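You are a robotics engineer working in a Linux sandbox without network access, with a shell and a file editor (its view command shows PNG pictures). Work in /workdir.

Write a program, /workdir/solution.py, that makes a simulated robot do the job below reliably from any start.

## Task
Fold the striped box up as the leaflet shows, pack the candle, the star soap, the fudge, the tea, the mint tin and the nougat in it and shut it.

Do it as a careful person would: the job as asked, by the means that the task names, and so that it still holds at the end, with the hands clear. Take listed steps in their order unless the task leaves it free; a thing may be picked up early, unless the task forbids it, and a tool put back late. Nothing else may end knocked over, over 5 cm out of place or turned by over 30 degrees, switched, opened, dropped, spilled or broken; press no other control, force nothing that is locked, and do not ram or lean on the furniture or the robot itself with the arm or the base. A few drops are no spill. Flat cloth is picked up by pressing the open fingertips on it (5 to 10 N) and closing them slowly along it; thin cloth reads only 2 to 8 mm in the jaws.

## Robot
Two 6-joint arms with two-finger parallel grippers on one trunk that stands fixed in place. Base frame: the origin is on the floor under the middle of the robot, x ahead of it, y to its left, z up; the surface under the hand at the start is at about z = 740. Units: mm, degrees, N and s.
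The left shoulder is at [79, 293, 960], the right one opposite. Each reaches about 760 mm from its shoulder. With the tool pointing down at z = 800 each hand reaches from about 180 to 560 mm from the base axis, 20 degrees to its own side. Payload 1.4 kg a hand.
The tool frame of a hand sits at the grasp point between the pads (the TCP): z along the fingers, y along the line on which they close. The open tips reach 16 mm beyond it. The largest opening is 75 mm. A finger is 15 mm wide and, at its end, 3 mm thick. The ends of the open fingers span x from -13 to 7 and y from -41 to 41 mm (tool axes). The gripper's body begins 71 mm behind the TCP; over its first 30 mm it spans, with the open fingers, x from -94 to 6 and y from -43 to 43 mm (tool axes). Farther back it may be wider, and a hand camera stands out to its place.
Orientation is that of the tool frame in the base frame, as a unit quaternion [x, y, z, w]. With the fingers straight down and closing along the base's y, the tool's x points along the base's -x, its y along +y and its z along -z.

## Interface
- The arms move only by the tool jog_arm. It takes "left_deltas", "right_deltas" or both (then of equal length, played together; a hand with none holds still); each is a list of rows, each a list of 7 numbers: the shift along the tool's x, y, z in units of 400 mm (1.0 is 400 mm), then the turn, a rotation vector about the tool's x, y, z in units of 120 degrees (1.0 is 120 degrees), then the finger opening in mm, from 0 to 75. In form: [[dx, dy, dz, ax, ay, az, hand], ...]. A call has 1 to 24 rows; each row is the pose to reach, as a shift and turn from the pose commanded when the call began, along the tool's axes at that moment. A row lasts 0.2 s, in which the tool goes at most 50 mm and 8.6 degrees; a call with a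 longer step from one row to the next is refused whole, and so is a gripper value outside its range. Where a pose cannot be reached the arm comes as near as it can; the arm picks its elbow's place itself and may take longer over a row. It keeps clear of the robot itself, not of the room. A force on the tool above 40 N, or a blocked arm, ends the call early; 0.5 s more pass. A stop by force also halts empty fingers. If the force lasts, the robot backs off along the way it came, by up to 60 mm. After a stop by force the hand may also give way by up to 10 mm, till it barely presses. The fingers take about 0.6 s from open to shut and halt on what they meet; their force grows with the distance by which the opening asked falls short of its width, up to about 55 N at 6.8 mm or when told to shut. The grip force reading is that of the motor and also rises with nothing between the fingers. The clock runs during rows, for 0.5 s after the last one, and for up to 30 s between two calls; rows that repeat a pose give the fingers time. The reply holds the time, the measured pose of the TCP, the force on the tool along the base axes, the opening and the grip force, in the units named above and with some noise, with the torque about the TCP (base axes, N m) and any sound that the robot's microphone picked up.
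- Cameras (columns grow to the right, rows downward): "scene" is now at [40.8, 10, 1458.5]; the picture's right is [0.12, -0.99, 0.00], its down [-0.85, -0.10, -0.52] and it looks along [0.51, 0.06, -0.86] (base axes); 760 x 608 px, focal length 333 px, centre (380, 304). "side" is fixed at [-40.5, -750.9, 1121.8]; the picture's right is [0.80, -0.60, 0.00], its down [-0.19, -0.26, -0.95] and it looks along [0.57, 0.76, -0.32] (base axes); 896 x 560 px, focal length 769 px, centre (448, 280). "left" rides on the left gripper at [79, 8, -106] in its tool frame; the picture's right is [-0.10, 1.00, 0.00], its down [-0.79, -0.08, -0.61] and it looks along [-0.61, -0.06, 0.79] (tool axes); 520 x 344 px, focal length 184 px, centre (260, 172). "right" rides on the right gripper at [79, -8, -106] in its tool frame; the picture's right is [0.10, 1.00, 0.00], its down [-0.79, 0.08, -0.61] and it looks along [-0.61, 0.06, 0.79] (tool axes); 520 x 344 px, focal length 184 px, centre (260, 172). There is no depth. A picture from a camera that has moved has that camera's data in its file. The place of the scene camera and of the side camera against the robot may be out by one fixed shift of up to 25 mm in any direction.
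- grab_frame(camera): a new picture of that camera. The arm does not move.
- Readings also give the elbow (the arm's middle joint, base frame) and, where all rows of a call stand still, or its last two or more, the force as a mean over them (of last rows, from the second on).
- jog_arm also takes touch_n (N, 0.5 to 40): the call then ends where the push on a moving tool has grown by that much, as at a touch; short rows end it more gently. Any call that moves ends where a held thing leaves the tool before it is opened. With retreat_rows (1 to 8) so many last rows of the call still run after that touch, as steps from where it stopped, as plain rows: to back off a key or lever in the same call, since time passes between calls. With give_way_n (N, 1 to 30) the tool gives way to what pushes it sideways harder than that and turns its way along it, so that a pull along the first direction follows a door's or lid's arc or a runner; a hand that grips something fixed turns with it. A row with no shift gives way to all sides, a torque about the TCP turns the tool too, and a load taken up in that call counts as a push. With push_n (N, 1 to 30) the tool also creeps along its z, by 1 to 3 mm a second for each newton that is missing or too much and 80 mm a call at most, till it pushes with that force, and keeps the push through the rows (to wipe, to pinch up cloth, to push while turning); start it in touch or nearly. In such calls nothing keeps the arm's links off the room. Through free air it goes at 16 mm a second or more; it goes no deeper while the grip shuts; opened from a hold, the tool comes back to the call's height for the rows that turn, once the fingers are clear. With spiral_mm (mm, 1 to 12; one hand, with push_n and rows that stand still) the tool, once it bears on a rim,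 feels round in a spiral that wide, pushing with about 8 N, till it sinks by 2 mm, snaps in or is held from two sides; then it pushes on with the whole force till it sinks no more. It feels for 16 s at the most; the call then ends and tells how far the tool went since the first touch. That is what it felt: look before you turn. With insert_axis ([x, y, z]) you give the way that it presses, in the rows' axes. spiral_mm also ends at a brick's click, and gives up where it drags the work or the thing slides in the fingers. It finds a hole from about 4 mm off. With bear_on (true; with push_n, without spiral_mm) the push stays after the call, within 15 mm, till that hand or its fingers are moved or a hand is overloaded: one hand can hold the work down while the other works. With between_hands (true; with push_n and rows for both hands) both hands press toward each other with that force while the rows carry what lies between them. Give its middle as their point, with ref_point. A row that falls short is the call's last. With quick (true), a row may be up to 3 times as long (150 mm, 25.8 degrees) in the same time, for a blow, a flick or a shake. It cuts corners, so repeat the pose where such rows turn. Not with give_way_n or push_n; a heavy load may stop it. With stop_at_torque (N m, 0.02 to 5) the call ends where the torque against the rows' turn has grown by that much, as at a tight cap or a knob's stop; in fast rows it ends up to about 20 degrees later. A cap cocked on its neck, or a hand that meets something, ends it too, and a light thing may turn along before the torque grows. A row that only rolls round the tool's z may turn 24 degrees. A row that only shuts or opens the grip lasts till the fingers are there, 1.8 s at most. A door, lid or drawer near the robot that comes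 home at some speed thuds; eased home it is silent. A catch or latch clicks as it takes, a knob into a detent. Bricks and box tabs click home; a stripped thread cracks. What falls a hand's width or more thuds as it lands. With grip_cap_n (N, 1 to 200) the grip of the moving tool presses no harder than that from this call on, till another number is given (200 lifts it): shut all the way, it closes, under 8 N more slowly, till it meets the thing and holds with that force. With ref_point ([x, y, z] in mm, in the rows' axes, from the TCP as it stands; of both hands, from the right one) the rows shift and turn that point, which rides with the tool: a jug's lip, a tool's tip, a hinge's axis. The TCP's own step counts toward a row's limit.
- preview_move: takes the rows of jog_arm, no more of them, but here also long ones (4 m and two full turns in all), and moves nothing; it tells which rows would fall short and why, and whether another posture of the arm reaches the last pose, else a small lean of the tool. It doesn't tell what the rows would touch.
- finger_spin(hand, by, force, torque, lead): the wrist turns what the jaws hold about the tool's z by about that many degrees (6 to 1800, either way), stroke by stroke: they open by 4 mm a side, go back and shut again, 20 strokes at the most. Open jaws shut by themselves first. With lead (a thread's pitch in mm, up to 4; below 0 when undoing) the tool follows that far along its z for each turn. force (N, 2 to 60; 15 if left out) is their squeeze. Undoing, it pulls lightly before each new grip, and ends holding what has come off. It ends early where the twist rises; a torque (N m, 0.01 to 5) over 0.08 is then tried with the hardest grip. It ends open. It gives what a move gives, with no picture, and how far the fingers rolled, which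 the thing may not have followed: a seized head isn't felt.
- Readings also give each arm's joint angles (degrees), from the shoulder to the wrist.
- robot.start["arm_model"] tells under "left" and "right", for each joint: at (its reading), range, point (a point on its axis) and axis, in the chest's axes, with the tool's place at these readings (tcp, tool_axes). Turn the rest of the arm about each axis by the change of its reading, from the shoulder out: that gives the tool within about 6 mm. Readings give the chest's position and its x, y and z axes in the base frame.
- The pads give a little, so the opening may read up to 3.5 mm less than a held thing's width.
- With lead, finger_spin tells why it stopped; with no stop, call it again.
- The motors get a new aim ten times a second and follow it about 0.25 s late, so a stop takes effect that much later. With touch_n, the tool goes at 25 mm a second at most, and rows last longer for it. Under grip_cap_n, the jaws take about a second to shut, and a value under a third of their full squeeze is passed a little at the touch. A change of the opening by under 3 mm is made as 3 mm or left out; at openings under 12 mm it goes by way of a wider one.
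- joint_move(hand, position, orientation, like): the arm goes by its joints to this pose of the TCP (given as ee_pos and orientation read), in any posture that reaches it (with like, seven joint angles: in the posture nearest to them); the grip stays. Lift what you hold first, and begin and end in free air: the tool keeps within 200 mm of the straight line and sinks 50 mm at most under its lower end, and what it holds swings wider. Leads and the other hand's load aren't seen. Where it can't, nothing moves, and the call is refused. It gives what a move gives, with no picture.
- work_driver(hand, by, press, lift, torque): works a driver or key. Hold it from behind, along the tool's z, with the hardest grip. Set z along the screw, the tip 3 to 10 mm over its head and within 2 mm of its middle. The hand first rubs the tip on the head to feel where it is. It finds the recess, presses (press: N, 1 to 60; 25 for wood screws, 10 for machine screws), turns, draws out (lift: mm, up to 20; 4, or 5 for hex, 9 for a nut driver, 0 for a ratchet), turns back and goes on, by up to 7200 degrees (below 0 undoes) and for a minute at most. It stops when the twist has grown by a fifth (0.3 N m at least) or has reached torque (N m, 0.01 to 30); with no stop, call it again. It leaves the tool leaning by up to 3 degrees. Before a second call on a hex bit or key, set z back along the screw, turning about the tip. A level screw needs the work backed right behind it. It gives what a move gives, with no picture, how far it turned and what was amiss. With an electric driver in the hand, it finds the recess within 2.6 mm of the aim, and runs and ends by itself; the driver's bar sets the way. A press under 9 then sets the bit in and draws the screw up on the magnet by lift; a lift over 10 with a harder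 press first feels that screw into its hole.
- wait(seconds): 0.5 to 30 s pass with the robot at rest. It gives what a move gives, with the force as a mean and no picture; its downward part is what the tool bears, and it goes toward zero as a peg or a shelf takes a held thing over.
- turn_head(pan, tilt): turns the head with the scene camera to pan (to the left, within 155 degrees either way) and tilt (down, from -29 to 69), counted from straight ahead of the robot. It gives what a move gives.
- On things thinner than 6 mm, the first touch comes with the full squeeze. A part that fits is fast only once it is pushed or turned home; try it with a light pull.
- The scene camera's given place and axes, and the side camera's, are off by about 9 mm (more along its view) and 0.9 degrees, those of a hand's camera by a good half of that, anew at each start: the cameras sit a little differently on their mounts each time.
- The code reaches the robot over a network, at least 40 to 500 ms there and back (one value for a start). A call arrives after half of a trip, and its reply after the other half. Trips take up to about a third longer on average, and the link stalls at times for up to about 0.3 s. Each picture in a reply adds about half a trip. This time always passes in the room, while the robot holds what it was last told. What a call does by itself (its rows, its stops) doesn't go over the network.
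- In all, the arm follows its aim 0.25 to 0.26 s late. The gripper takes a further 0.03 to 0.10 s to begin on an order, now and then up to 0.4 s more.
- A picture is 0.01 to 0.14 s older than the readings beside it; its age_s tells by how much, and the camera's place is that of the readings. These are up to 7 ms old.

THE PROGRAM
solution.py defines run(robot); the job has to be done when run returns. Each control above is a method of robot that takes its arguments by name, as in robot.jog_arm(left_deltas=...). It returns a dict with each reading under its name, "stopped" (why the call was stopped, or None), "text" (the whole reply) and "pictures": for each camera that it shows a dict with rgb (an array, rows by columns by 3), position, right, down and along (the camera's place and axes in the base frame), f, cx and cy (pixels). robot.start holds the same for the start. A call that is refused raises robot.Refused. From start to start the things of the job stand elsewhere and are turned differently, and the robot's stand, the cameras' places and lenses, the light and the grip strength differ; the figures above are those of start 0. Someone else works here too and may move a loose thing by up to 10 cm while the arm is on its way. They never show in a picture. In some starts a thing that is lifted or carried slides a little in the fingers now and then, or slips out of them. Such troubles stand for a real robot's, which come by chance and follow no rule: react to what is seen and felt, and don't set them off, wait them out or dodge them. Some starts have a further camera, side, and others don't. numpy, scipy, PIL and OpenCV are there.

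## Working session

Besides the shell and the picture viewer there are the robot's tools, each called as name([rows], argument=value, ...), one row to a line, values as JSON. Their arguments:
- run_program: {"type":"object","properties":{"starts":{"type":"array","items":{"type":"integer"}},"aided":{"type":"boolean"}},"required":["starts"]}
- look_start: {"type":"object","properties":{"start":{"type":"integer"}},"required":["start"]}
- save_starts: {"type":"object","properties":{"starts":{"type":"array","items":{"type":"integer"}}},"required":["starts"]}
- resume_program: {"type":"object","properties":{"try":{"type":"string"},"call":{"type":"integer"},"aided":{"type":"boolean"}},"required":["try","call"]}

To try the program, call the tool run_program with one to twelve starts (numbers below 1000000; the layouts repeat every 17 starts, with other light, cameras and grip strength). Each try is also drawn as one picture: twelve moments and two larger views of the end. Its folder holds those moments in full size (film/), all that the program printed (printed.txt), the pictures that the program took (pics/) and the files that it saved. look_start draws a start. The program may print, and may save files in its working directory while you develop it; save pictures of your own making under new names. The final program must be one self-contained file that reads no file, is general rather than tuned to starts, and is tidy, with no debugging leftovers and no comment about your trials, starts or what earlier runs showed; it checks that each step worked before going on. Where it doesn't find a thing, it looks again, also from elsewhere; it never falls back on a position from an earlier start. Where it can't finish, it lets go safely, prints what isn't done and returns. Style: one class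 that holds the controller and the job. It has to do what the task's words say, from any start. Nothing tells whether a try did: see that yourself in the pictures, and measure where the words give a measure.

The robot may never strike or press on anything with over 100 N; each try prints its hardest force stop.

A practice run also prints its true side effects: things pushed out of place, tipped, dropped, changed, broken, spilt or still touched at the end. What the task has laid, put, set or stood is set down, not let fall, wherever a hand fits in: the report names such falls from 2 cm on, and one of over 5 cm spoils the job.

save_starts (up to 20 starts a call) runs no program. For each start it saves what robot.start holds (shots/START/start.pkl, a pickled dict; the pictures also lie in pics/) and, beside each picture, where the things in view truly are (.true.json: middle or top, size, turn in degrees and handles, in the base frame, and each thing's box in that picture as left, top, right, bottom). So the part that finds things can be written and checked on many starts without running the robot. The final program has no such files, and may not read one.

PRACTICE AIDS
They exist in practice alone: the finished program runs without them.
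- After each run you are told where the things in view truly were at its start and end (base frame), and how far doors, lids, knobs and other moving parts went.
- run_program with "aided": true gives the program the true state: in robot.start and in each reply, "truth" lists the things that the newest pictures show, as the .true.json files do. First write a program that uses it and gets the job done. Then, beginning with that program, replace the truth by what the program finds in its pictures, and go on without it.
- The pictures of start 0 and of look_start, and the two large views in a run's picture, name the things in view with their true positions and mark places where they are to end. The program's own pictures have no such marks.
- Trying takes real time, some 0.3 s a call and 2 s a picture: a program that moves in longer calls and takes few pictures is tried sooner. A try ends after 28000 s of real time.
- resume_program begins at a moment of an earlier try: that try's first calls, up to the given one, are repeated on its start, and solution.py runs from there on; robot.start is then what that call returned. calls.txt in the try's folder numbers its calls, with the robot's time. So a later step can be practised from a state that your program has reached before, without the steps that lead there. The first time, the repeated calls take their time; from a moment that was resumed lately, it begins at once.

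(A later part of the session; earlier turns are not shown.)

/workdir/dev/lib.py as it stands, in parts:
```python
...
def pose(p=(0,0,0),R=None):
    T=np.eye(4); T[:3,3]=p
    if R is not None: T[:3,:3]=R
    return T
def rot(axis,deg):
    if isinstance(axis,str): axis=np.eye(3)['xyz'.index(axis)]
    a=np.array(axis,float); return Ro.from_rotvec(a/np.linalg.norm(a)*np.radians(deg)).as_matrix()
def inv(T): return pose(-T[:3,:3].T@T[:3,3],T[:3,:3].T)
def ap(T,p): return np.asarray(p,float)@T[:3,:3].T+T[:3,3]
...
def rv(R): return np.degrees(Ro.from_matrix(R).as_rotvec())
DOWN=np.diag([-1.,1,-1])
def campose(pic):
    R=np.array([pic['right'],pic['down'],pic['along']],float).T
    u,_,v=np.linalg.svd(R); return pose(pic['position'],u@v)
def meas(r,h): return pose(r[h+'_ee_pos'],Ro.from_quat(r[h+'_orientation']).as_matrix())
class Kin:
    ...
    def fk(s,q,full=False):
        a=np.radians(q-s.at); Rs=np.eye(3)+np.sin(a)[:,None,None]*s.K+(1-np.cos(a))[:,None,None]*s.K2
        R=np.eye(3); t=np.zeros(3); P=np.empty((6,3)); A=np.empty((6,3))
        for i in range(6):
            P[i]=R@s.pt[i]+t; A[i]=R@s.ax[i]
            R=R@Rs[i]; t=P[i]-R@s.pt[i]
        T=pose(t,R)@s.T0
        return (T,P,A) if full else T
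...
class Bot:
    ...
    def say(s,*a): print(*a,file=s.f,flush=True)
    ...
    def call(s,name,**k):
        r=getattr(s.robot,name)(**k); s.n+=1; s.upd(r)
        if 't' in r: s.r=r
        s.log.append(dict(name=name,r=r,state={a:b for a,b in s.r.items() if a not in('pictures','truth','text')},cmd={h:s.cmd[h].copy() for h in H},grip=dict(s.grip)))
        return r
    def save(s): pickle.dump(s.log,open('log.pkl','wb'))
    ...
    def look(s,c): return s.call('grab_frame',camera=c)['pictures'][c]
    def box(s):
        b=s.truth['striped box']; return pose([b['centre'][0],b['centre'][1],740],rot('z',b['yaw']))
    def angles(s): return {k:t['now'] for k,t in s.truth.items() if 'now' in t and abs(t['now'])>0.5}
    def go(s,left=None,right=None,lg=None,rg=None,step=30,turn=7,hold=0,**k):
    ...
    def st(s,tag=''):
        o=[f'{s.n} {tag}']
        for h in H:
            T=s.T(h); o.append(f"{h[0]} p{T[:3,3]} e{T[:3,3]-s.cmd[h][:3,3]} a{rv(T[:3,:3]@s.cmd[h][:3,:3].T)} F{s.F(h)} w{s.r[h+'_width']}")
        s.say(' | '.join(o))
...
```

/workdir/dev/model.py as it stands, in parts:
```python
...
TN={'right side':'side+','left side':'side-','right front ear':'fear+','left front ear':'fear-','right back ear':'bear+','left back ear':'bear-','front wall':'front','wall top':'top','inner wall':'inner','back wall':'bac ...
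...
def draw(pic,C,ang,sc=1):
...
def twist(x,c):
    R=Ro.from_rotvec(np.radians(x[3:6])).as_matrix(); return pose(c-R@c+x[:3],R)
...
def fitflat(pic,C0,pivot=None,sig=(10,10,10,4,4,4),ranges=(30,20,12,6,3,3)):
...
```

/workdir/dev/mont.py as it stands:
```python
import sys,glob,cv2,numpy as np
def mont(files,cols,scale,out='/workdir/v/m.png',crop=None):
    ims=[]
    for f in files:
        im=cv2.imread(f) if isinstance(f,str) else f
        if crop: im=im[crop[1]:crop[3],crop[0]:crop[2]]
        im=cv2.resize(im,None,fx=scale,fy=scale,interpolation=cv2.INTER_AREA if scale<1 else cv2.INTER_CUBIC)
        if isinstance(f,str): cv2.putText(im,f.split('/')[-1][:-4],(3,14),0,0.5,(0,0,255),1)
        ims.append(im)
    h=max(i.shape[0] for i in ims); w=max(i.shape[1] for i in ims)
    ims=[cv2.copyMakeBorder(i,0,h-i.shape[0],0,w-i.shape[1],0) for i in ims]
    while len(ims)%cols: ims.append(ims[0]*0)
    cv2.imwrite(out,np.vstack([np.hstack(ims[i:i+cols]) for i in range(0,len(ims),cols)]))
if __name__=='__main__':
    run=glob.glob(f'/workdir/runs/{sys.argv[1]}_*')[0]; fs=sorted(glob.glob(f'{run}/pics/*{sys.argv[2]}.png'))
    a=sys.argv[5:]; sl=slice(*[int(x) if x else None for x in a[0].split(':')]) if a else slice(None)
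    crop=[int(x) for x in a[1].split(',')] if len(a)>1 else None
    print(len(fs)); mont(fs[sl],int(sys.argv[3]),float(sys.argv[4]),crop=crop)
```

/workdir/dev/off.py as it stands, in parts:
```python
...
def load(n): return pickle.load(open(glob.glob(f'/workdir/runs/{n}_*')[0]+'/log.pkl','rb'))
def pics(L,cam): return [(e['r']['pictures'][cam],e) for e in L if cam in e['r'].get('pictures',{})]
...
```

View /workdir/v/m.png

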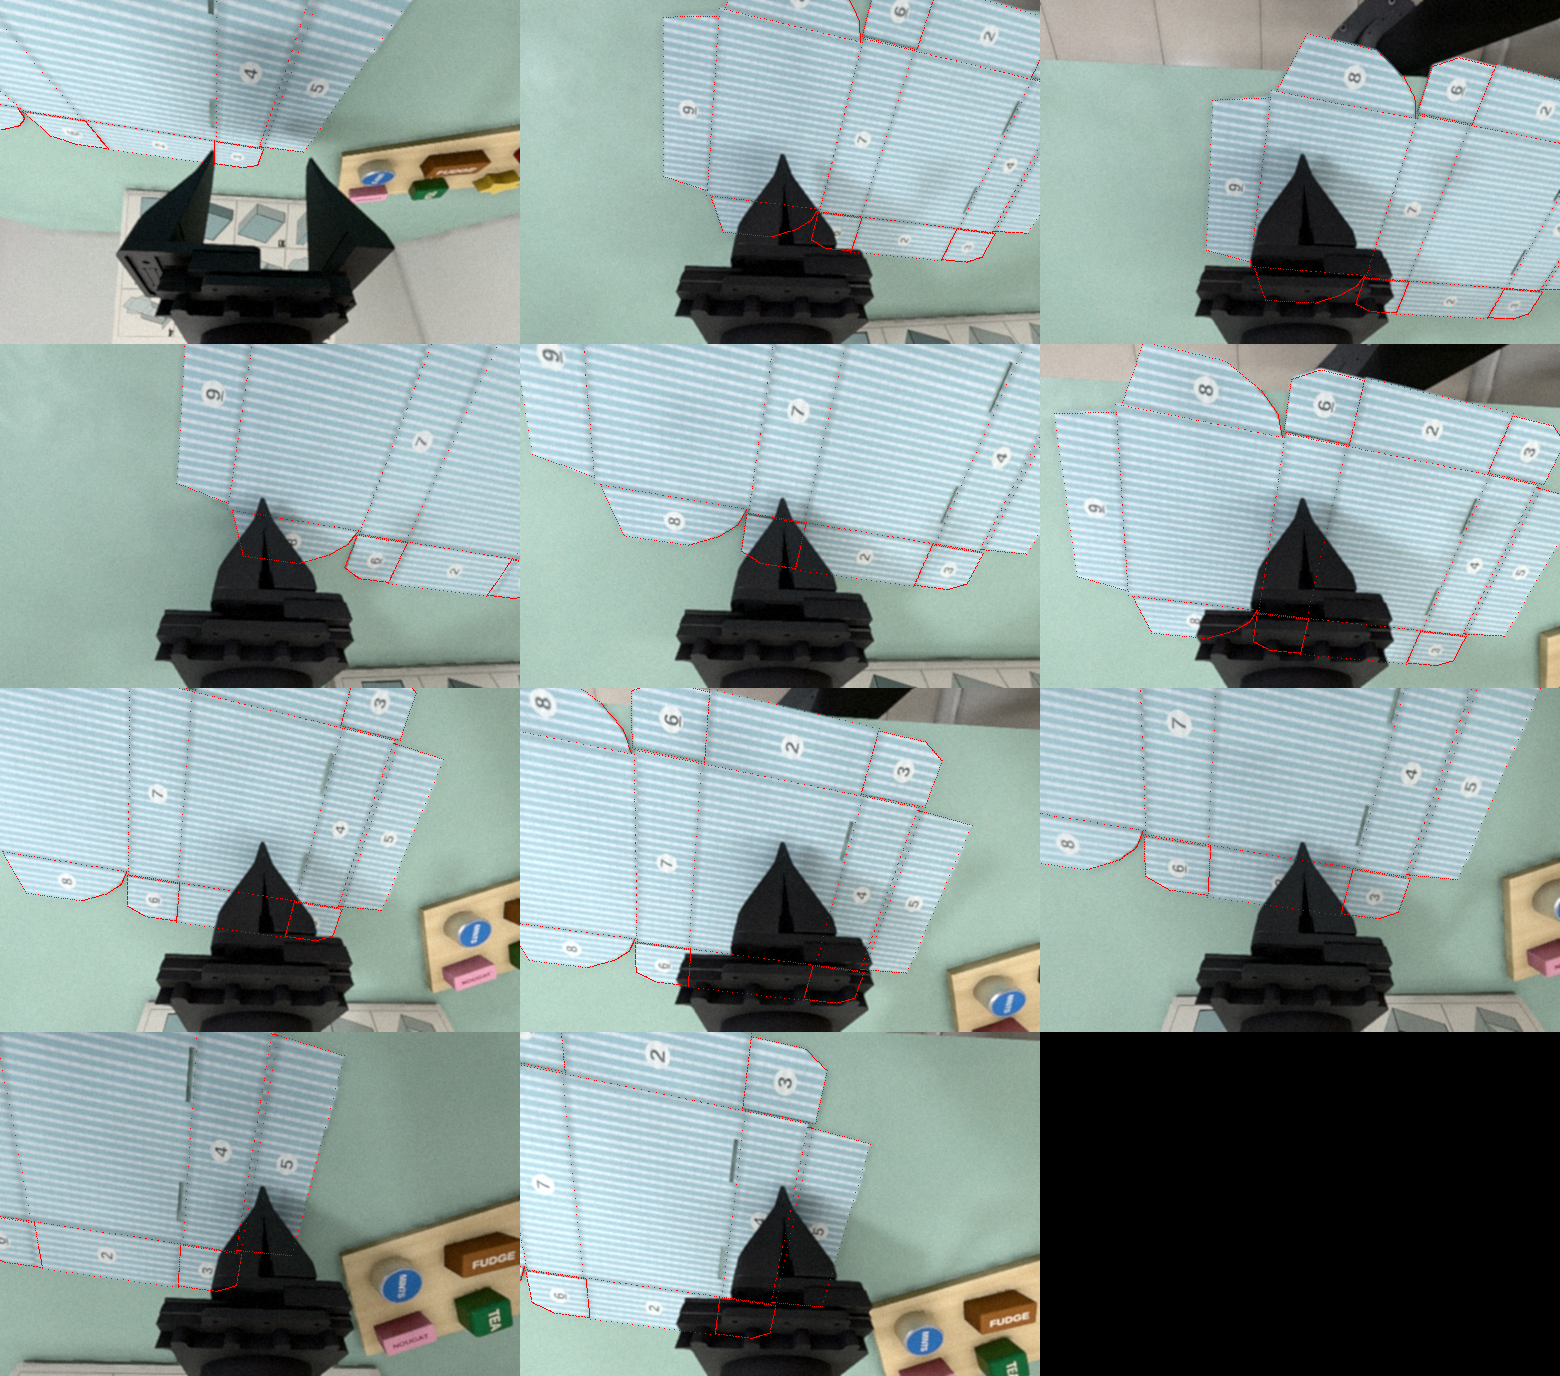

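```bash
cd /workdir/dev; cat > cal0.py <<'E'
from off import *
from model import *
from scipy.optimize import least_squares
B=pose([349,-190.5,740],rot('z',172)); D=[]
K=Kin(pickle.load(open('../shots/12/start.pkl','rb'))['arm_model']['right'])
for run in ('004','006'):
    L=load(run)
    for pic,e in pics(L,'right')[:11]:
        T=meas(e['state'],'right'); C0=inv(B)@campose(pic)
        C,x,a,b=fitflat(pic,C0,pivot=(inv(B)@T)[:3,3]); q=np.array(e['state']['right_joint angles'])[[0,1,3,4,5,6]]
        D.append((q,T,campose(pic),B@C,e))
np.set_printoptions(precision=2,suppress=True,linewidth=200)
for q,T,C0,C,e in D[::4]:
    E=inv(K.fk(q))@T; M=inv(T)@C0; print('fk err',E[:3,3],rv(E[:3,:3]),'mount',M[:3,3],rv(M[:3,:3]))
def res(x,mode):
    o=[]
    for q,T,C0,C,e in D:
        F,P,A=K.fk(q,True); dq=x[:6].copy()
        if mode>=1:
            tau=np.array([np.cross(F[:3,3]-F[:3,2]*100-P[i],[0,0,-1])@A[i] for i in range(6)])/300; dq=dq+x[15:21]*tau
        Tt=K.fk(q+dq)@inv(F)@T; Cp=twist(np.r_[x[12:14],0,0,0,x[14]],B[:3,3])@Tt@inv(T)@C0@twist(x[6:12],np.zeros(3))
        M=inv(T)@C0; E=inv(Cp@inv(M))@C@inv(M); o.append(np.r_[E[:3,3],rv(E[:3,:3])*3])
    return np.r_[np.ravel(o),x[:6]/3,x[6:9]/4,x[9:12]/.6,x[12:15]/.5,x[15:]/1.]
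for mode in (0,1):
    r=least_squares(res,np.zeros(21),args=(mode,),loss='soft_l1'); print(r.x); R=res(r.x,mode)[:6*len(D)].reshape(-1,6)/[1,1,1,3,3,3]; print(R.std(0))
print(R)
E
python3 cal0.py
```

```text
fk err [ 0.24 -0.03 -0.15] [ 0.02 -0.03  0.05] mount [  78.82   -8.07 -106.18] [-30.59 -27.65  81.08]
fk err [ 0.17 -0.12  0.07] [ 0.    0.05 -0.05] mount [  79.48   -7.83 -106.04] [-30.57 -27.7   81.1 ]
fk err [ 0.11  0.26 -0.18] [-0.07 -0.03  0.04] mount [  79.14   -7.85 -106.  ] [-30.61 -27.71  81.08]
fk err [ 0.23  0.24 -0.13] [ 0.01 -0.01  0.02] mount [  79.08   -8.   -106.18] [-30.64 -27.7   81.08]
fk err [-0.24  0.27 -0.25] [-0.05 -0.05  0.09] mount [  79.17   -8.13 -106.21] [-30.63 -27.69  81.04]
fk err [-0.12 -0.05 -0.34] [-0.11 -0.01 -0.04] mount [  79.41   -7.71 -106.31] [-30.58 -27.78  81.11]
[-3.49  1.25 -0.11  2.69 -1.25  2.35 10.36  2.66 -3.26 -1.48  0.65  0.23  0.56  0.05  3.31  0.    0.    0.    0.    0.    0.  ]
[1.15 1.05 2.03 0.35 0.74 0.26]
[-2.41  2.53 -1.68  3.31 -1.31  2.27  5.02  2.34 -0.92 -1.59  0.58  0.25  0.38  0.02  2.21  0.   -1.01  1.49 -0.39  0.53 -0.  ]
[0.85 1.15 1.65 0.37 0.67 0.26]
[[ 0.08  1.12 -2.73  0.71  0.25  0.11]
 [ 0.51  0.65  0.57  0.34  0.06 -0.05]
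 [-0.2  -1.14 -3.7   0.58  0.21  0.11]
 [ 0.45  1.61  1.18 -0.4  -1.9  -0.29]
 [-0.07  0.46  0.54  0.23 -0.11  0.3 ]
 [-0.14  0.54  0.68 -0.44  0.   -0.09]
 [-1.39  0.62  2.04 -0.03  0.25  0.31]
 [ 0.61  1.27 -2.06 -0.18 -1.05 -0.19]
 [ 1.71  1.78 -0.95  1.05 -1.44 -0.33]
 [ 0.88 -0.59  2.41 -0.07  0.13 -0.07]
 [-1.54 -1.42  3.8  -0.15  0.49  0.15]
 [-0.29  0.03 -0.78 -0.08  0.09  0.  ]
 [-0.06 -0.03  0.19 -0.17  0.14  0.16]
 [ 0.25 -1.52  0.01 -0.23 -1.52 -0.56]
 [-0.26  0.61 -1.29  0.13 -0.23 -0.06]
 [ 1.08 -0.94 -0.5  -0.09 -0.    0.18]
 [-0.25  0.09 -0.47  0.1   0.09 -0.1 ]
 [-0.15 -1.17 -0.12 -0.06  0.09  0.16]
 [-0.97  0.29 -0.44 -0.21  0.26 -0.42]
 [ 0.76 -0.75  1.01  0.26 -0.87  0.61]
 [-1.83 -2.94  0.18 -0.36  0.15  0.  ]]
```

```bash
cd /workdir; cat >> dev/model.py <<'E'
def tool(zdir,xhint):
    z=np.array(zdir,float); z/=np.linalg.norm(z); x=np.array(xhint,float); x=x-z*(x@z); x/=np.linalg.norm(x); return np.c_[x,np.cross(z,x),z]
def at(p,R,tip=(0,0,16)): return pose(np.array(p,float)-R@np.array(tip,float),R)
E
cat > solution.py <<'E'
import sys; sys.path.insert(0,'/workdir/dev')
from model import *
def run(robot):
    b=Bot(robot); B=b.box(); E={}
    def cal(h):
        pic=b.look(h); C0=inv(B)@campose(pic); C,x,a,n=fitflat(pic,C0,pivot=(inv(B)@b.T(h))[:3,3]); E[h]=C0@inv(C); b.say('cal',h,x,a,n)
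        cv2.imwrite(f'fit{b.n}.png',draw(pic,C,{}))
    W=lambda h,T: B@E.get(h,np.eye(4))@T
    def ang(tag): b.st(tag); b.say('      ',b.angles(),b.truth['striped box']['centre'],b.truth['striped box']['yaw'])
    RL=tool([0,.6,-1],[0,-1,0]); RR=tool([0,0,-1],[1,0,0])
    b.go(left=pose([330,100,900],DOWN),right=W('right',at([-130,20,120],RR)),lg=0,rg=0)
    b.go(left=W('left',at([20,-45,40],RL)),hold=2); cal('left'); b.say(b.q('left'))
    b.go(left=W('left',at([20,-45,12],RL)),hold=2)
    for z in (8,4,0,-4,-8,-12):
        b.go(left=W('left',at([20,-45,z],RL)),hold=3); b.st(f'z{z}')
    b.go(right=W('right',at([-158,20,25],RR,(4,0,16))),hold=2); cal('right'); b.say(b.q('right'))
    for z in (12,9,6,3,0,-3,-6):
        b.go(right=W('right',at([-158,20,z],RR,(4,0,16))),hold=3); b.st(f'z{z}')
    b.look('right')
    b.go(right=W('right',at([-158,20,-3],RR,(4,0,16))),hold=3); b.st()
    for u in (-150,-145,-140,-135):
        b.go(right=W('right',at([u,20,-3],RR,(4,0,16))),hold=3,step=3); ang(f'u{u}')
    b.look('right'); b.look('side')
    for a in (5,10,15,20,30,45):
        b.go(right=W('right',at([-91-43*np.cos(np.radians(a)),20,43*np.sin(np.radians(a))],RR,(4,0,16))),hold=2,step=3); b.look('side'); ang(f'a{a}')
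    b.save()
E
```

```text
(no output)
```

run_program(starts=[12], aided=true)

```text
start 12: the program ran to its end; ended at 53 s after 39 calls; force stops 0; side effects: treats is still touched; picture: runs/007_start12/film.png
truly, at the start (base frame, mm): striped box middle [349.0, -190.0, 741.0], turned 172.0 degrees; candle middle [415.0, 219.0, 759.0], turned 26.0 degrees; striped box inside top [349.0, -192.0, 742.0], turned 172.0 degrees; star soap middle [479.0, 247.0, 758.0], turned 13.0 degrees; fudge middle [444.0, 144.0, 758.0], turned 109.0 degrees; tea middle [509.0, 170.0, 759.0], turned 28.0 degrees; mint tin middle [474.0, 70.0, 758.0], turned 10.0 degrees; nougat middle [539.0, 96.0, 758.0], turned 116.0 degrees; striped box front wall middle [363.0, -96.0, 741.0], turned to -0.0 degrees (shut 90.0, open 0.0); striped box wall top middle [367.0, -68.0, 741.0], turned to -0.0 degrees (shut 90.0, open 0.0); striped box inner wall middle [371.0, -40.0, 741.0], turned to -0.0 degrees (shut 90.0, open 0.0); striped box right front ear middle [248.0, -78.0, 741.0], turned to -0.0 degrees (shut 90.0, open 0.0); striped box right side middle [233.0, -173.0, 741.0], turned to -0.0 degrees (shut 90.0, open 0.0); treats board middle [477.0, 157.0, 744.0], turned 22.0 degrees; striped box left front ear middle [479.0, -112.0, 741.0], turned to -0.0 degrees (shut 90.0, open 0.0); striped box left side middle [465.0, -207.0, 741.0], turned to -0.0 degrees (shut 90.0, open 0.0)
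truly, at the end (base frame, mm): striped box middle [350.0, -194.0, 741.0], turned 172.0 degrees; striped box inside top [350.0, -195.0, 742.0], turned 172.0 degrees; star soap middle [479.0, 247.0, 758.0], turned 13.0 degrees; fudge middle [444.0, 144.0, 758.0], turned 109.0 degrees; mint tin middle [474.0, 70.0, 758.0], turned 10.0 degrees; nougat middle [539.0, 96.0, 758.0], turned 116.0 degrees; striped box left side middle [466.0, -210.0, 741.0], turned to 0.4 degrees (shut 90.0, open 0.0); striped box front wall middle [364.0, -99.0, 741.0], turned to 0.0 degrees (shut 90.0, open 0.0); striped box wall top middle [368.0, -71.0, 741.0], turned to -0.0 degrees (shut 90.0, open 0.0); striped box left back ear middle [452.0, -304.0, 741.0], turned to 0.0 degrees (shut 90.0, open 0.0); striped box right front ear middle [248.0, -82.0, 741.0], turned to 0.0 degrees (shut 90.0, open 0.0); striped box right side middle [234.0, -177.0, 741.0], turned to 0.1 degrees (shut 90.0, open 0.0); striped box inner wall middle [372.0, -43.0, 741.0], turned to -0.0 degrees (shut 90.0, open 0.0); striped box left front ear middle [480.0, -115.0, 741.0], turned to 0.0 degrees (shut 90.0, open 0.0); striped box back wall middle [337.0, -288.0, 741.0], turned to 0.0 degrees (shut 90.0, open 0.0); striped box right back ear middle [221.0, -271.0, 741.0], turned to 0.0 degrees (shut 90.0, open 0.0)
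truly, parts that move: striped box front wall turns from 90 (shut) to 0 (open) degrees: -0 at the start, -0 to -0 on the way, 0 at the end; striped box wall top turns from 90 (shut) to 0 (open) degrees: -0 at the start, -0 to -0 on the way, -0 at the end; striped box inner wall turns from 90 (shut) to 0 (open) degrees: -0 at the start, -0 to -0 on the way, -0 at the end; striped box right front ear turns from 90 (shut) to 0 (open) degrees: -0 at the start, -0 to -0 on the way, 0 at the end; striped box right side turns from 90 (shut) to 0 (open) degrees: -0 at the start, -0 to 0.1 on the way, 0.1 at the end; striped box left front ear turns from 90 (shut) to 0 (open) degrees: -0 at the start, -0 to -0 on the way, 0 at the end; striped box left side turns from 90 (shut) to 0 (open) degrees: -0 at the start, -0 to 0.4 on the way, 0.4 at the end; striped box left back ear turns from 90 (shut) to 0 (open) degrees: 0 at the start, 0 to 0 on the way, 0 at the end
```

```bash
cd /workdir; cut -c1-220 runs/007*/log.txt; python3 dev/mont.py 007 side 4 1.2 1: 300,200,640,440
```

```text
cal left [ -8.6 -14.3  -4.8  -1.3  -1.4   1.2] 101 108
[ 53.7  49.9  78.1  28.5  69.2 -39.3]
5 z8 | l p[ 326.3 -148.1  769.1] e[-0.1 -0.2  2.6] a[ 0.2  0.2 -0.2] F[-1.9  2.9  1.4] w0.0 | r p[ 475.7 -227.6  876.9] e[0.7 0.3 0.9] a[-0.3 -0.4 -0.4] F[-3.  -0.8 -0.2] w0.0
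6 z4 | l p[ 326.8 -148.5  765.2] e[ 0.3 -0.5  2.7] a[ 0.1  0.  -0. ] F[-2.6  3.4  3. ] w0.0 | r p[ 475.7 -227.6  876.9] e[0.7 0.3 0.9] a[-0.3 -0.4 -0.4] F[-2.7 -0.3  0. ] w0.0
7 z0 | l p[ 326.1 -149.1  764.4] e[-0.5 -1.   5.9] a[ 0.   0.1 -0.1] F[-3.1  5.5  8.3] w0.0 | r p[ 475.8 -227.6  876.9] e[0.8 0.3 0.9] a[-0.3 -0.4 -0.4] F[-2.4 -0.3 -0.2] w0.0
8 z-4 | l p[ 326.  -149.4  763.4] e[-0.7 -1.2  8.9] a[-0.   0.4 -0. ] F[-3.5  7.3 13.9] w0.0 | r p[ 475.8 -227.6  876.9] e[0.8 0.3 0.9] a[-0.3 -0.4 -0.4] F[-2.2 -0.5 -0.2] w0.0
9 z-8 | l p[ 326.  -149.4  762.4] e[-0.8 -1.1 11.9] a[-0.2  0.8 -0.2] F[-2.5  7.2 19. ] w0.0 | r p[ 475.8 -227.6  876.8] e[0.8 0.3 0.8] a[-0.3 -0.4 -0.4] F[-2.  -0.3 -0.1] w0.0
10 z-12 | l p[ 326.  -149.3  761.4] e[-0.9 -0.9 14.9] a[-0.2  1.   0.1] F[-1.9  7.6 23.6] w0.0 | r p[ 475.8 -227.6  876.8] e[0.8 0.3 0.8] a[-0.3 -0.4 -0.4] F[-1.8 -0.5  0. ] w0.0
cal right [ 4.8  0.9  1.6 -2.  -2.5 -2. ] 84 91
[ 7.  60.2 59.5 60.2 90.4 15.4]
13 z12 | l p[ 326.1 -149.5  761.4] e[-0.8 -1.1 14.9] a[-0.4  1.2  0.1] F[-1.6  7.7 23.3] w0.0 | r p[ 511.  -234.2  767.2] e[-1.  -1.6  0.7] a[ 0.   0.  -0.3] F[ 1.1 -0.6 -0.1] w0.0
14 z9 | l p[ 326.1 -149.6  761.4] e[-0.8 -1.2 14.9] a[-0.4  1.2  0.1] F[-1.9  7.5 23.2] w0.0 | r p[ 511.9 -234.2  764.9] e[-0.2 -1.5  1.4] a[ 0.  -0.1 -0.3] F[-2.7 -0.7  0.9] w0.0
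15 z6 | l p[ 326.2 -149.7  761.4] e[-0.7 -1.3 14.9] a[-0.4  1.2  0.1] F[-1.8  7.2 23.1] w0.0 | r p[ 511.3 -234.2  762.1] e[-1.  -1.4  1.6] a[ 0.   0.  -0.3] F[0.7 0.2 0.8] w0.0
16 z3 | l p[ 326.2 -149.8  761.4] e[-0.7 -1.4 14.9] a[-0.5  1.2  0.1] F[-1.2  7.5 23.3] w0.0 | r p[ 512.  -233.6  758.6] e[-0.4 -0.7  1.1] a[ 0.   0.  -0.2] F[-5.1 -1.1  0.8] w0.0
17 z0 | l p[ 326.1 -149.7  761.4] e[-0.8 -1.3 14.9] a[-0.5  1.2  0.1] F[-1.5  7.2 22.8] w0.0 | r p[ 512.4 -233.6  755.5] e[-0.1 -0.6  1. ] a[ 0.  -0.1 -0.2] F[-2.6 -0.3  1.2] w0.0
18 z-3 | l p[ 326.2 -149.8  761.4] e[-0.7 -1.4 14.9] a[-0.5  1.2  0.1] F[-1.8  7.5 22.7] w0.0 | r p[ 512.3 -234.1  754.6] e[-0.3 -0.9  3.1] a[ 0.  -0.1 -0.3] F[-4.5 -0.9  4.6] w0.0
19 z-6 | l p[ 326.2 -149.9  761.4] e[-0.7 -1.5 14.9] a[-0.5  1.2  0.1] F[-1.6  7.4 22.5] w0.0 | r p[ 512.1 -234.   754. ] e[-0.6 -0.7  5.5] a[ 0.  -0.1 -0.3] F[-2.4 -0.8  9.2] w0.0
21  | l p[ 326.4 -149.9  761.4] e[-0.5 -1.5 14.9] a[-0.9  1.4  0.2] F[-0.9  6.5 23.4] w0.0 | r p[ 512.4 -233.9  754.9] e[-0.2 -0.7  3.4] a[ 0.  -0.1 -0.3] F[-1.6 -0.3  5.3] w0.0
22 u-150 | l p[ 326.4 -150.   761.4] e[-0.5 -1.6 14.9] a[-0.9  1.4  0.2] F[-0.9  6.6 22.5] w0.0 | r p[ 511.1 -233.2  755.2] e[ 6.5 -0.9  4. ] a[ 0.3 -1.3 -0.2] F[ 5.9 -0.5  7. ] w0.0
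       {} [350.0, -193.0, 741.0] 172.0
23 u-145 | l p[ 326.4 -150.1  761.4] e[-0.5 -1.7 14.9] a[-0.9  1.4  0.2] F[-1.3  6.4 22.8] w0.0 | r p[ 509.9 -233.   755.1] e[10.2 -1.2  4.1] a[ 0.2 -2.2 -0.1] F[ 5.9 -0.6  8.7] w0.0
       {} [350.0, -193.0, 741.0] 172.0
24 u-140 | l p[ 326.4 -150.2  761.4] e[-0.5 -1.8 14.9] a[-1.   1.4  0.2] F[-1.3  6.7 22.6] w0.0 | r p[ 509.1 -232.6  755.2] e[14.4 -1.3  4.4] a[-0.1 -3.1 -0.1] F[ 6.3 -1.1  9. ] w0.0
       {} [350.0, -193.0, 741.0] 172.0
25 u-135 | l p[ 326.4 -150.4  761.6] e[-0.5 -2.  15.1] a[-1.   1.4  0.2] F[-1.2  7.2 22.4] w0.0 | r p[ 508.5 -232.   755.2] e[18.8 -1.2  4.6] a[-0.4 -4.   0. ] F[ 7.3 -1.6 11. ] w0.0
       {} [350.0, -193.0, 741.0] 172.0
29 a5 | l p[ 326.3 -150.6  761.6] e[-0.6 -2.2 15.1] a[-1.   1.4  0.2] F[-1.5  7.6 22.9] w0.0 | r p[ 494.3 -231.4  757.1] e[ 6.  -1.  -0.2] a[-0.4 -1.3  0.1] F[ 2.6 -0.1  0.3] w0.0
       {} [350.0, -193.0, 741.0] 172.0
31 a10 | l p[ 326.3 -150.7  761.6] e[-0.6 -2.3 15.1] a[-1.   1.5  0.2] F[-1.4  7.1 22.4] w0.0 | r p[ 494.2 -230.9  758.6] e[ 6.5 -0.7 -2.3] a[-0.4 -1.6 -0.1] F[ 5.9  0.3 -1.6] w0.0
       {} [350.0, -193.0, 741.0] 172.0
33 a15 | l p[ 326.4 -150.8  761.6] e[-0.5 -2.4 15.1] a[-1.   1.5  0.2] F[-1.4  7.2 22.2] w0.0 | r p[ 487.1 -231.1  762.3] e[ 0.3 -1.2 -2.3] a[-0.3 -0.1 -0. ] F[ 3.7  0.7 -1.6] w0.0
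       {} [350.0, -193.0, 741.0] 172.0
35 a20 | l p[ 326.4 -150.9  761.6] e[-0.5 -2.5 15.1] a[-1.   1.5  0.2] F[-1.4  7.1 22.1] w0.0 | r p[ 486.3 -230.8  765.3] e[ 0.8 -1.1 -2.8] a[-0.4 -0.1 -0. ] F[ 1.8 -0.3 -1.7] w0.0
       {} [350.0, -193.0, 741.0] 172.0
37 a30 | l p[ 326.5 -151.1  761.5] e[-0.4 -2.7 15. ] a[-1.   1.4  0.1] F[-0.9  7.3 22.3] w0.0 | r p[ 482.1 -230.8  773.3] e[ 0.  -1.7 -1.4] a[-0.3 -0.1 -0.2] F[ 4.9  0.5 -1.6] w0.0
       {} [350.0, -194.0, 741.0] 172.0
39 a45 | l p[ 326.6 -151.2  761.5] e[-0.3 -2.8 15. ] a[-1.2  1.4  0.1] F[-1.3  7.2 21.9] w0.0 | r p[ 474.7 -229.7  782. ] e[-0.3 -1.7 -1.3] a[-0.3  0.  -0. ] F[ 4.8  0.2 -1.4] w0.0
       {} [350.0, -194.0, 741.0] 172.0
8
```

View /workdir/v/m.png

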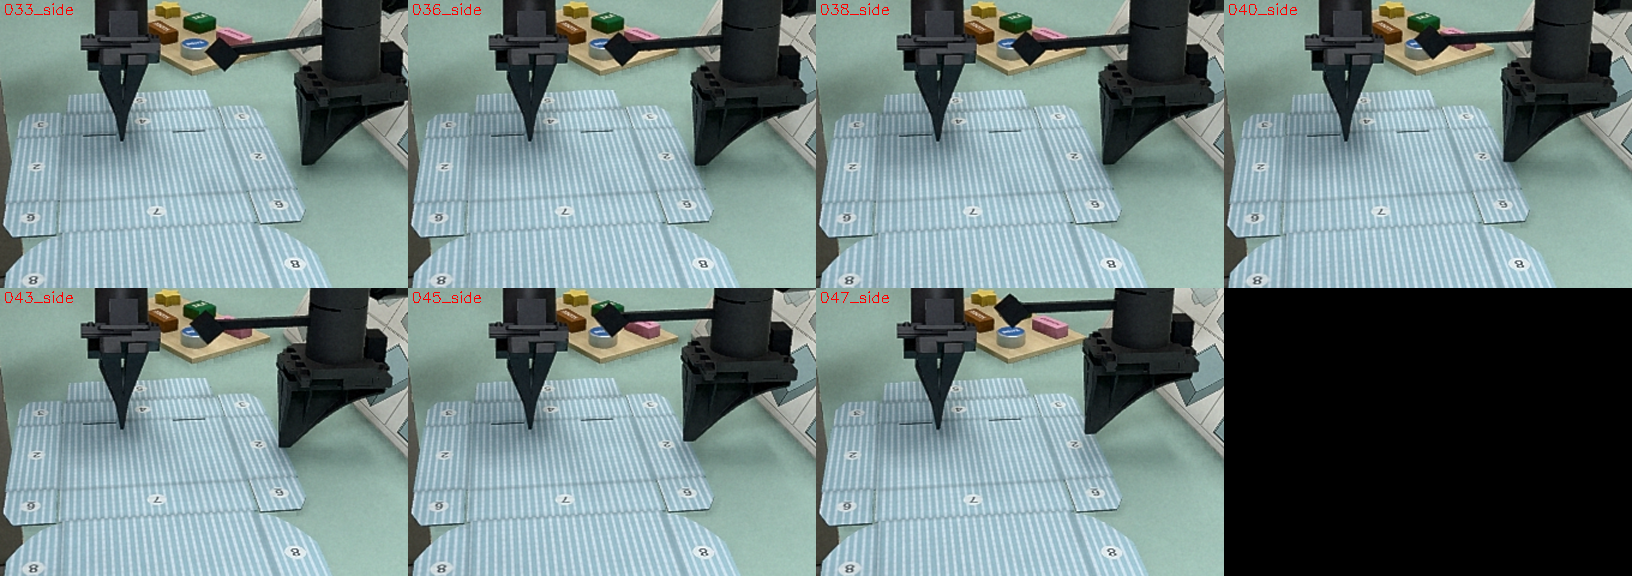

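```bash
cd /workdir; cat >> dev/model.py <<'E'
class X(Bot):
    def setup(s):
        s.B=s.box(); s.E={}
    def cal(s,h):
        pic=s.look(h); C0=inv(s.box())@campose(pic); C,x,a,n=fitflat(pic,C0,pivot=(inv(s.box())@s.T(h))[:3,3]); s.E[h]=s.box()@C0@inv(C)@inv(s.box()); s.say('cal',h,x,a,n)
    def W(s,h,T): return s.E.get(h,np.eye(4))@s.B@T
    def inbox(s,h): return inv(s.B)@inv(s.E.get(h,np.eye(4)))@s.T(h)
    def rep(s,tag,h='right',tip=(0,0,16)):
        T=s.inbox(h); R=s.B[:3,:3].T; t=s.truth['striped box']
        s.say(s.n,tag,'tip',ap(T,tip),'e',R@(ap(s.T(h),tip)-ap(s.cmd[h],tip)),'F',R@s.F(h),'w',s.r[h+'_width'],{TN.get(k,k):v for k,v in s.angles().items()},(inv(s.B)@s.box())[:2,3],t['yaw'],t['tilt'])
    def floor(s,h,p,R,tip,z=10):
        s.go(**{h:s.W(h,at([*p,z],R,tip))},hold=2)
        while z>-15:
            z-=2; s.go(**{h:s.W(h,at([*p,z],R,tip))},hold=2); m=ap(s.inbox(h),tip)[2]
            if m-z>4.2: return m
E
cat > solution.py <<'E'
import sys; sys.path.insert(0,'/workdir/dev')
from model import *
def run(robot):
    b=X(robot); b.setup(); W=b.W
    RL=tool([0,.6,-1],[0,-1,0]); tl=np.radians(15)
    RR=tool([np.sin(tl),0,-np.cos(tl)],[0,1,0]); sg=np.sign(RR[0,1]); tip=(-2,-37.5*sg,16); b.say(RR,tip)
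    b.go(left=pose([330,100,900],DOWN),right=W('right',at([-130,30,120],RR,tip)),lg=0,rg=75)
    b.go(left=W('left',at([20,-45,40],RL)),hold=2); b.cal('left'); 
    z=b.floor('left',(20,-45),RL,(0,0,16)); b.go(left=W('left',at([20,-45,z-9],RL)),hold=2)
    b.go(right=W('right',at([-148,30,20],RR,tip)),hold=2); b.cal('right'); b.say(b.q('right')); b.B=b.box()
    z0=b.floor('right',(-149,30),RR,tip); b.rep('floor',tip=tip); b.look('side')
    for u in (-149,-145,-140,-135,-130):
        b.go(right=W('right',at([u,30,z0-0.5],RR,tip)),hold=2,step=3); b.rep(f'u{u}',tip=tip)
    b.look('right'); b.look('side')
    for z in (1,2,3,4,6,8,10,13,16,20):
        b.go(right=W('right',at([-130,30,z0+z],RR,tip)),hold=2,step=3); b.rep(f'z{z}',tip=tip)
    b.look('right'); b.look('side')
    for a in (40,60,80,90):
        b.go(right=W('right',at([-91-40*np.cos(np.radians(a)),30,40*np.sin(np.radians(a))],RR,tip)),hold=2,step=3); b.rep(f'a{a}',tip=tip)
    b.look('right'); b.look('side')
    for a in (80,70,60,45,30,15):
        b.go(right=W('right',at([-91-40*np.cos(np.radians(a)),30,40*np.sin(np.radians(a))],RR,tip)),hold=2,step=3); b.rep(f'a{a}',tip=tip)
    b.look('right'); b.look('side')
    b.save()
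E
```

```text
(no output)
```

run_program(starts=[12], aided=true)

```text
start 12: the program ran to its end; ended at 68 s after 50 calls; force stops 0; side effects: none; picture: runs/008_start12/film.png
truly, at the start (base frame, mm): striped box middle [349.0, -190.0, 741.0], turned 172.0 degrees; candle middle [415.0, 219.0, 759.0], turned 26.0 degrees; striped box inside top [349.0, -192.0, 742.0], turned 172.0 degrees; star soap middle [479.0, 247.0, 758.0], turned 13.0 degrees; fudge middle [444.0, 144.0, 758.0], turned 109.0 degrees; tea middle [509.0, 170.0, 759.0], turned 28.0 degrees; mint tin middle [474.0, 70.0, 758.0], turned 10.0 degrees; nougat middle [539.0, 96.0, 758.0], turned 116.0 degrees; striped box front wall middle [363.0, -96.0, 741.0], turned to -0.0 degrees (shut 90.0, open 0.0); striped box wall top middle [367.0, -68.0, 741.0], turned to -0.0 degrees (shut 90.0, open 0.0); striped box inner wall middle [371.0, -40.0, 741.0], turned to -0.0 degrees (shut 90.0, open 0.0); striped box right front ear middle [248.0, -78.0, 741.0], turned to -0.0 degrees (shut 90.0, open 0.0); striped box right side middle [233.0, -173.0, 741.0], turned to -0.0 degrees (shut 90.0, open 0.0); treats board middle [477.0, 157.0, 744.0], turned 22.0 degrees; striped box left front ear middle [479.0, -112.0, 741.0], turned to -0.0 degrees (shut 90.0, open 0.0); striped box left side middle [465.0, -207.0, 741.0], turned to -0.0 degrees (shut 90.0, open 0.0)
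truly, at the end (base frame, mm): striped box middle [336.0, -190.0, 741.0], turned 172.0 degrees; striped box inside top [336.0, -191.0, 742.0], turned 172.0 degrees; star soap middle [479.0, 247.0, 758.0], turned 13.0 degrees; fudge middle [444.0, 144.0, 758.0], turned 109.0 degrees; tea middle [509.0, 170.0, 759.0], turned 28.0 degrees; mint tin middle [474.0, 70.0, 758.0], turned 10.0 degrees; nougat middle [539.0, 96.0, 758.0], turned 116.0 degrees; striped box left side middle [452.0, -206.0, 741.0], turned to -0.0 degrees (shut 90.0, open 0.0); striped box left back ear middle [439.0, -300.0, 741.0], turned to 0.0 degrees (shut 90.0, open 0.0); striped box front wall middle [349.0, -95.0, 741.0], turned to 0.0 degrees (shut 90.0, open 0.0); striped box wall top middle [353.0, -67.0, 741.0], turned to -0.0 degrees (shut 90.0, open 0.0); striped box inner wall middle [357.0, -39.0, 741.0], turned to -0.0 degrees (shut 90.0, open 0.0); striped box back wall middle [323.0, -284.0, 741.0], turned to -0.0 degrees (shut 90.0, open 0.0); striped box left front ear middle [465.0, -110.0, 741.0], turned to 0.0 degrees (shut 90.0, open 0.0); striped box right front ear middle [234.0, -78.0, 741.0], turned to 0.0 degrees (shut 90.0, open 0.0); striped box right side middle [220.0, -174.0, 741.0], turned to 0.0 degrees (shut 90.0, open 0.0)
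truly, parts that move: striped box front wall turns from 90 (shut) to 0 (open) degrees: -0 at the start, -0 to -0 on the way, 0 at the end; striped box wall top turns from 90 (shut) to 0 (open) degrees: -0 at the start, -0 to -0 on the way, -0 at the end; striped box inner wall turns from 90 (shut) to 0 (open) degrees: -0 at the start, -0 to -0 on the way, -0 at the end; striped box right front ear turns from 90 (shut) to 0 (open) degrees: -0 at the start, -0 to -0 on the way, 0 at the end; striped box right side turns from 90 (shut) to 0 (open) degrees: -0 at the start, -0 to -0 on the way, 0 at the end; striped box left front ear turns from 90 (shut) to 0 (open) degrees: -0 at the start, -0 to -0 on the way, 0 at the end; striped box left side turns from 90 (shut) to 0 (open) degrees: -0 at the start, -0 to -0 on the way, -0 at the end; striped box left back ear turns from 90 (shut) to 0 (open) degrees: 0 at the start, 0 to 0 on the way, 0 at the end
```

```bash
cd /workdir; cut -c1-220 runs/008*/log.txt; python3 dev/mont.py 008 side 3 1.5 1: 300,200,640,440
```

```text
[[ 0.   1.   0.3]
 [ 1.  -0.   0. ]
 [ 0.   0.3 -1. ]] (-2, np.float64(-37.5), 16)
cal left [ -9.1 -15.4  -4.4  -1.2  -1.3   1.2] 121 124
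   # 4 ['left hand out of reach, approached as far as the arm can: row 1 (row 1: the arm would meet the other arm; short by 14.0 mm and 1.0 degrees)']
   # 5 ['left hand out of reach, approached as far as the arm can: row 2 (row 2: the arm would meet the other arm; short by 3.0 mm and 0.0 degrees)']
cal right [-1.7  4.3  2.7  1.  -2.8 -2.3] 88 102
[ 12.4  56.3  67.9  70.   85.  -69.9]
16 floor tip [-148.4   30.7    1.1] e [0.9 0.8 5.1] F [3.4 1.2 7.2] w 74.9 {} [0. 0.] 172.0 0
18 u-149 tip [-148.6   31.4    1.9] e [0.4 1.4 1.3] F [2.  0.9 2.6] w 74.9 {} [0. 0.] 172.0 0
19 u-145 tip [-148.3   30.6    2.4] e [-3.2  0.5  1.9] F [-4.7 -2.   4.1] w 74.9 {} [0. 0.] 172.0 0
20 u-140 tip [-147.5   29.9    2. ] e [-7.4 -0.4  1.8] F [-5.1 -1.9  3.8] w 74.9 {} [0. 0.] 172.0 0
21 u-135 tip [-147.3   29.5    1.9] e [-12.2  -0.9   1.9] F [-5.2 -1.6  5.1] w 74.9 {} [0. 0.] 172.0 0
22 u-130 tip [-146.9   29.4    2. ] e [-16.8  -1.3   2.3] F [-6.4 -2.1  4.9] w 74.9 {} [0. 0.] 172.0 0
25 z1 tip [-146.9   29.5    2.2] e [-16.9  -1.2   1. ] F [-6.2 -1.4  3.6] w 74.9 {} [0. 0.] 172.0 0
26 z2 tip [-145.4   29.2    2.7] e [-15.4  -1.4   0.4] F [-5.4 -1.   1.9] w 74.9 {} [0. 0.] 172.0 0
27 z3 tip [-132.3   30.4    3.3] e [-2.3  0.3 -0.7] F [-2.  -0.3 -0.7] w 74.9 {} [10.9  1.5] 172.0 0
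28 z4 tip [-131.6   30.3    3.9] e [-1.7  0.2 -1.2] F [-3.8 -1.  -1.5] w 74.9 {} [11.9  1.7] 172.0 0
29 z6 tip [-130.7   30.6    5.3] e [-0.8  0.5 -1.8] F [-1.7 -0.5 -1.8] w 74.9 {} [12.9  1.8] 172.0 0
30 z8 tip [-129.9   30.2    7.3] e [ 0.   0.1 -1.8] F [-0.6  0.  -2. ] w 74.9 {} [12.9  1.8] 172.0 0
31 z10 tip [-130.2   30.3    9.4] e [-0.3  0.3 -1.7] F [-0.5 -0.  -1.6] w 74.9 {} [12.9  1.8] 172.0 0
32 z13 tip [-130.8   30.8   12.3] e [-1.   0.7 -1.7] F [-0.2 -0.1 -2.1] w 74.9 {} [12.9  1.8] 172.0 0
33 z16 tip [-130.9   30.6   15.5] e [-1.   0.6 -1.5] F [-0.5 -0.1 -1.6] w 74.9 {} [12.9  1.8] 172.0 0
34 z20 tip [-130.8   30.7   19.2] e [-0.9  0.7 -1.9] F [-3.8 -1.6 -1.5] w 74.9 {} [12.9  1.8] 172.0 0
37 a40 tip [-120.3   32.9   24.9] e [ 1.2  2.9 -0.9] F [-3.9 -1.6 -1. ] w 74.9 {} [12.9  1.8] 172.0 0
38 a60 tip [-110.3   32.3   34.3] e [ 0.6  2.3 -0.4] F [-3.7 -0.9 -1.4] w 74.9 {} [12.9  1.8] 172.0 0
39 a80 tip [-97.7  31.   39.2] e [ 0.2  1.  -0.2] F [-3.9 -1.  -1.6] w 74.9 {} [12.9  1.8] 172.0 0
40 a90 tip [-91.2  31.4  40.2] e [-0.2  1.4  0.2] F [-3.8 -1.  -1.1] w 74.9 {} [12.9  1.8] 172.0 0
43 a80 tip [-96.9  32.5  40.2] e [1.  2.5 0.7] F [ 4.8  2.2 -0.6] w 74.9 {} [12.9  1.8] 172.0 0
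44 a70 tip [-105.3   29.2   39. ] e [-0.5 -0.8  1.5] F [3.5 1.3 0.8] w 74.9 {} [12.9  1.8] 172.0 0
45 a60 tip [-111.2   29.9   35.7] e [-0.1 -0.1  1.1] F [3.8 1.4 0.6] w 74.9 {} [12.9  1.8] 172.0 0
46 a45 tip [-119.3   29.8   30.6] e [ 0.1 -0.2  2.3] F [3.5 1.2 0.8] w 74.9 {} [12.9  1.8] 172.0 0
47 a30 tip [-124.7   30.2   21.3] e [1.  0.3 1.3] F [3.7 0.9 0.4] w 74.9 {} [12.9  1.8] 172.0 0
48 a15 tip [-127.5   31.6   11.1] e [2.1 1.7 0.6] F [3.2 0.9 0.7] w 74.9 {} [12.9  1.8] 172.0 0
6
```

View /workdir/v/m.png

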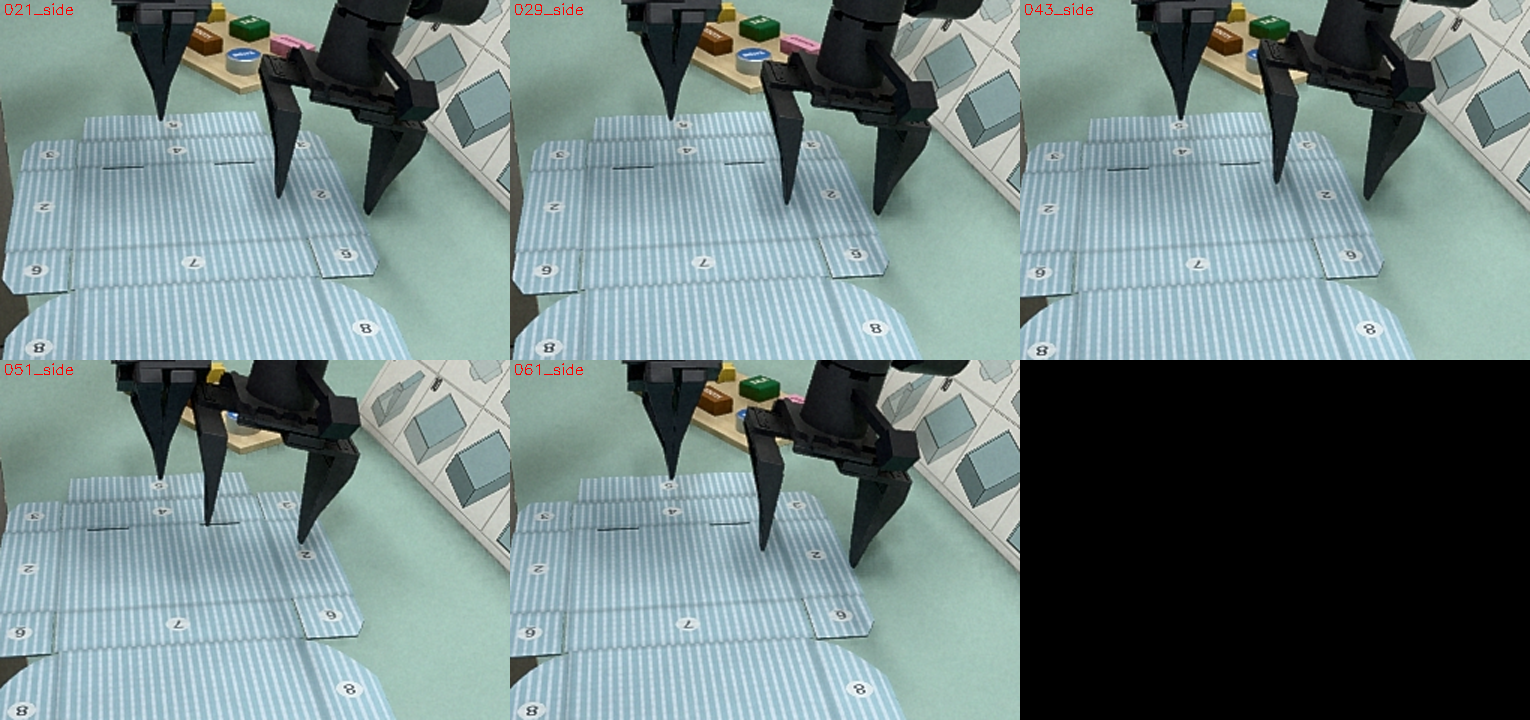

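```bash
cd /workdir; cat > solution.py <<'E'
import sys; sys.path.insert(0,'/workdir/dev')
from model import *
def run(robot):
    b=X(robot); b.setup(); W=b.W
    def prev(L,R):
        a={}
        for h,P in zip(H,(L,R)):
            I=inv(b.cmd[h]); a[h+'_deltas']=[[*map(float,(I@t)[:3,3]/400),*map(float,rv((I@t)[:3,:3])/120),0.] for t in P]
        return b.call('preview_move',**a)['text']
    ys=np.arange(200,0,-20)
    for yl,yr in ((0,0),(-90,90),(45,-45),(-90,-45)):
        b.say(yl,yr,prev([pose([380,y/2,800],rot('z',yl)@DOWN) for y in ys],[pose([380,-y/2,800],rot('z',yr)@DOWN) for y in ys]))
    RL=tool([0,.7,-1],[0,-1,0]); tl=np.radians(15)
    RR=tool([np.sin(tl),0,-np.cos(tl)],[0,1,0]); sg=np.sign(RR[0,1]); tip=(-2,-37.5*sg,16)
    b.go(left=pose([330,100,900],DOWN),right=W('right',at([-150,90,120],RR,tip)),lg=60,rg=75)
    b.go(left=W('left',at([50,-30,40],RL)),hold=2); b.cal('left'); 
    z=b.floor('left',(50,-30),RL,(0,0,16)); b.go(left=W('left',at([50,-30,z-9],RL)),hold=2)
    b.go(right=W('right',at([-148,30,20],RR,tip)),hold=2); b.cal('right'); b.say(b.q('right')); b.B=b.box()
    z0=b.floor('right',(-149,30),RR,tip); b.rep('floor',tip=tip); b.look('side')
    for u in (-149,-145,-140,-135,-128):
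        b.go(right=W('right',at([u,30,z0+2],RR,tip)),hold=2,step=3); b.rep(f'u{u}',tip=tip)
    b.look('right'); b.look('side')
    for z in (3,4,5,6,8,10,13,16,20):
        b.go(right=W('right',at([-128,30,z0+z],RR,tip)),hold=2,step=3); b.rep(f'z{z}',tip=tip)
    b.look('right'); b.look('side')
    for a in (40,60,80,90):
        b.go(right=W('right',at([-91-40*np.cos(np.radians(a)),30,40*np.sin(np.radians(a))],RR,tip)),hold=2,step=3); b.rep(f'a{a}',tip=tip)
    b.look('right'); b.look('side')
    for a in (80,70,60,45,30,15):
        b.go(right=W('right',at([-91-40*np.cos(np.radians(a)),30,40*np.sin(np.radians(a))],RR,tip)),hold=2,step=3); b.rep(f'a{a}',tip=tip)
    b.look('right'); b.look('side')
    b.save()
E
```

```text
(no output)
```

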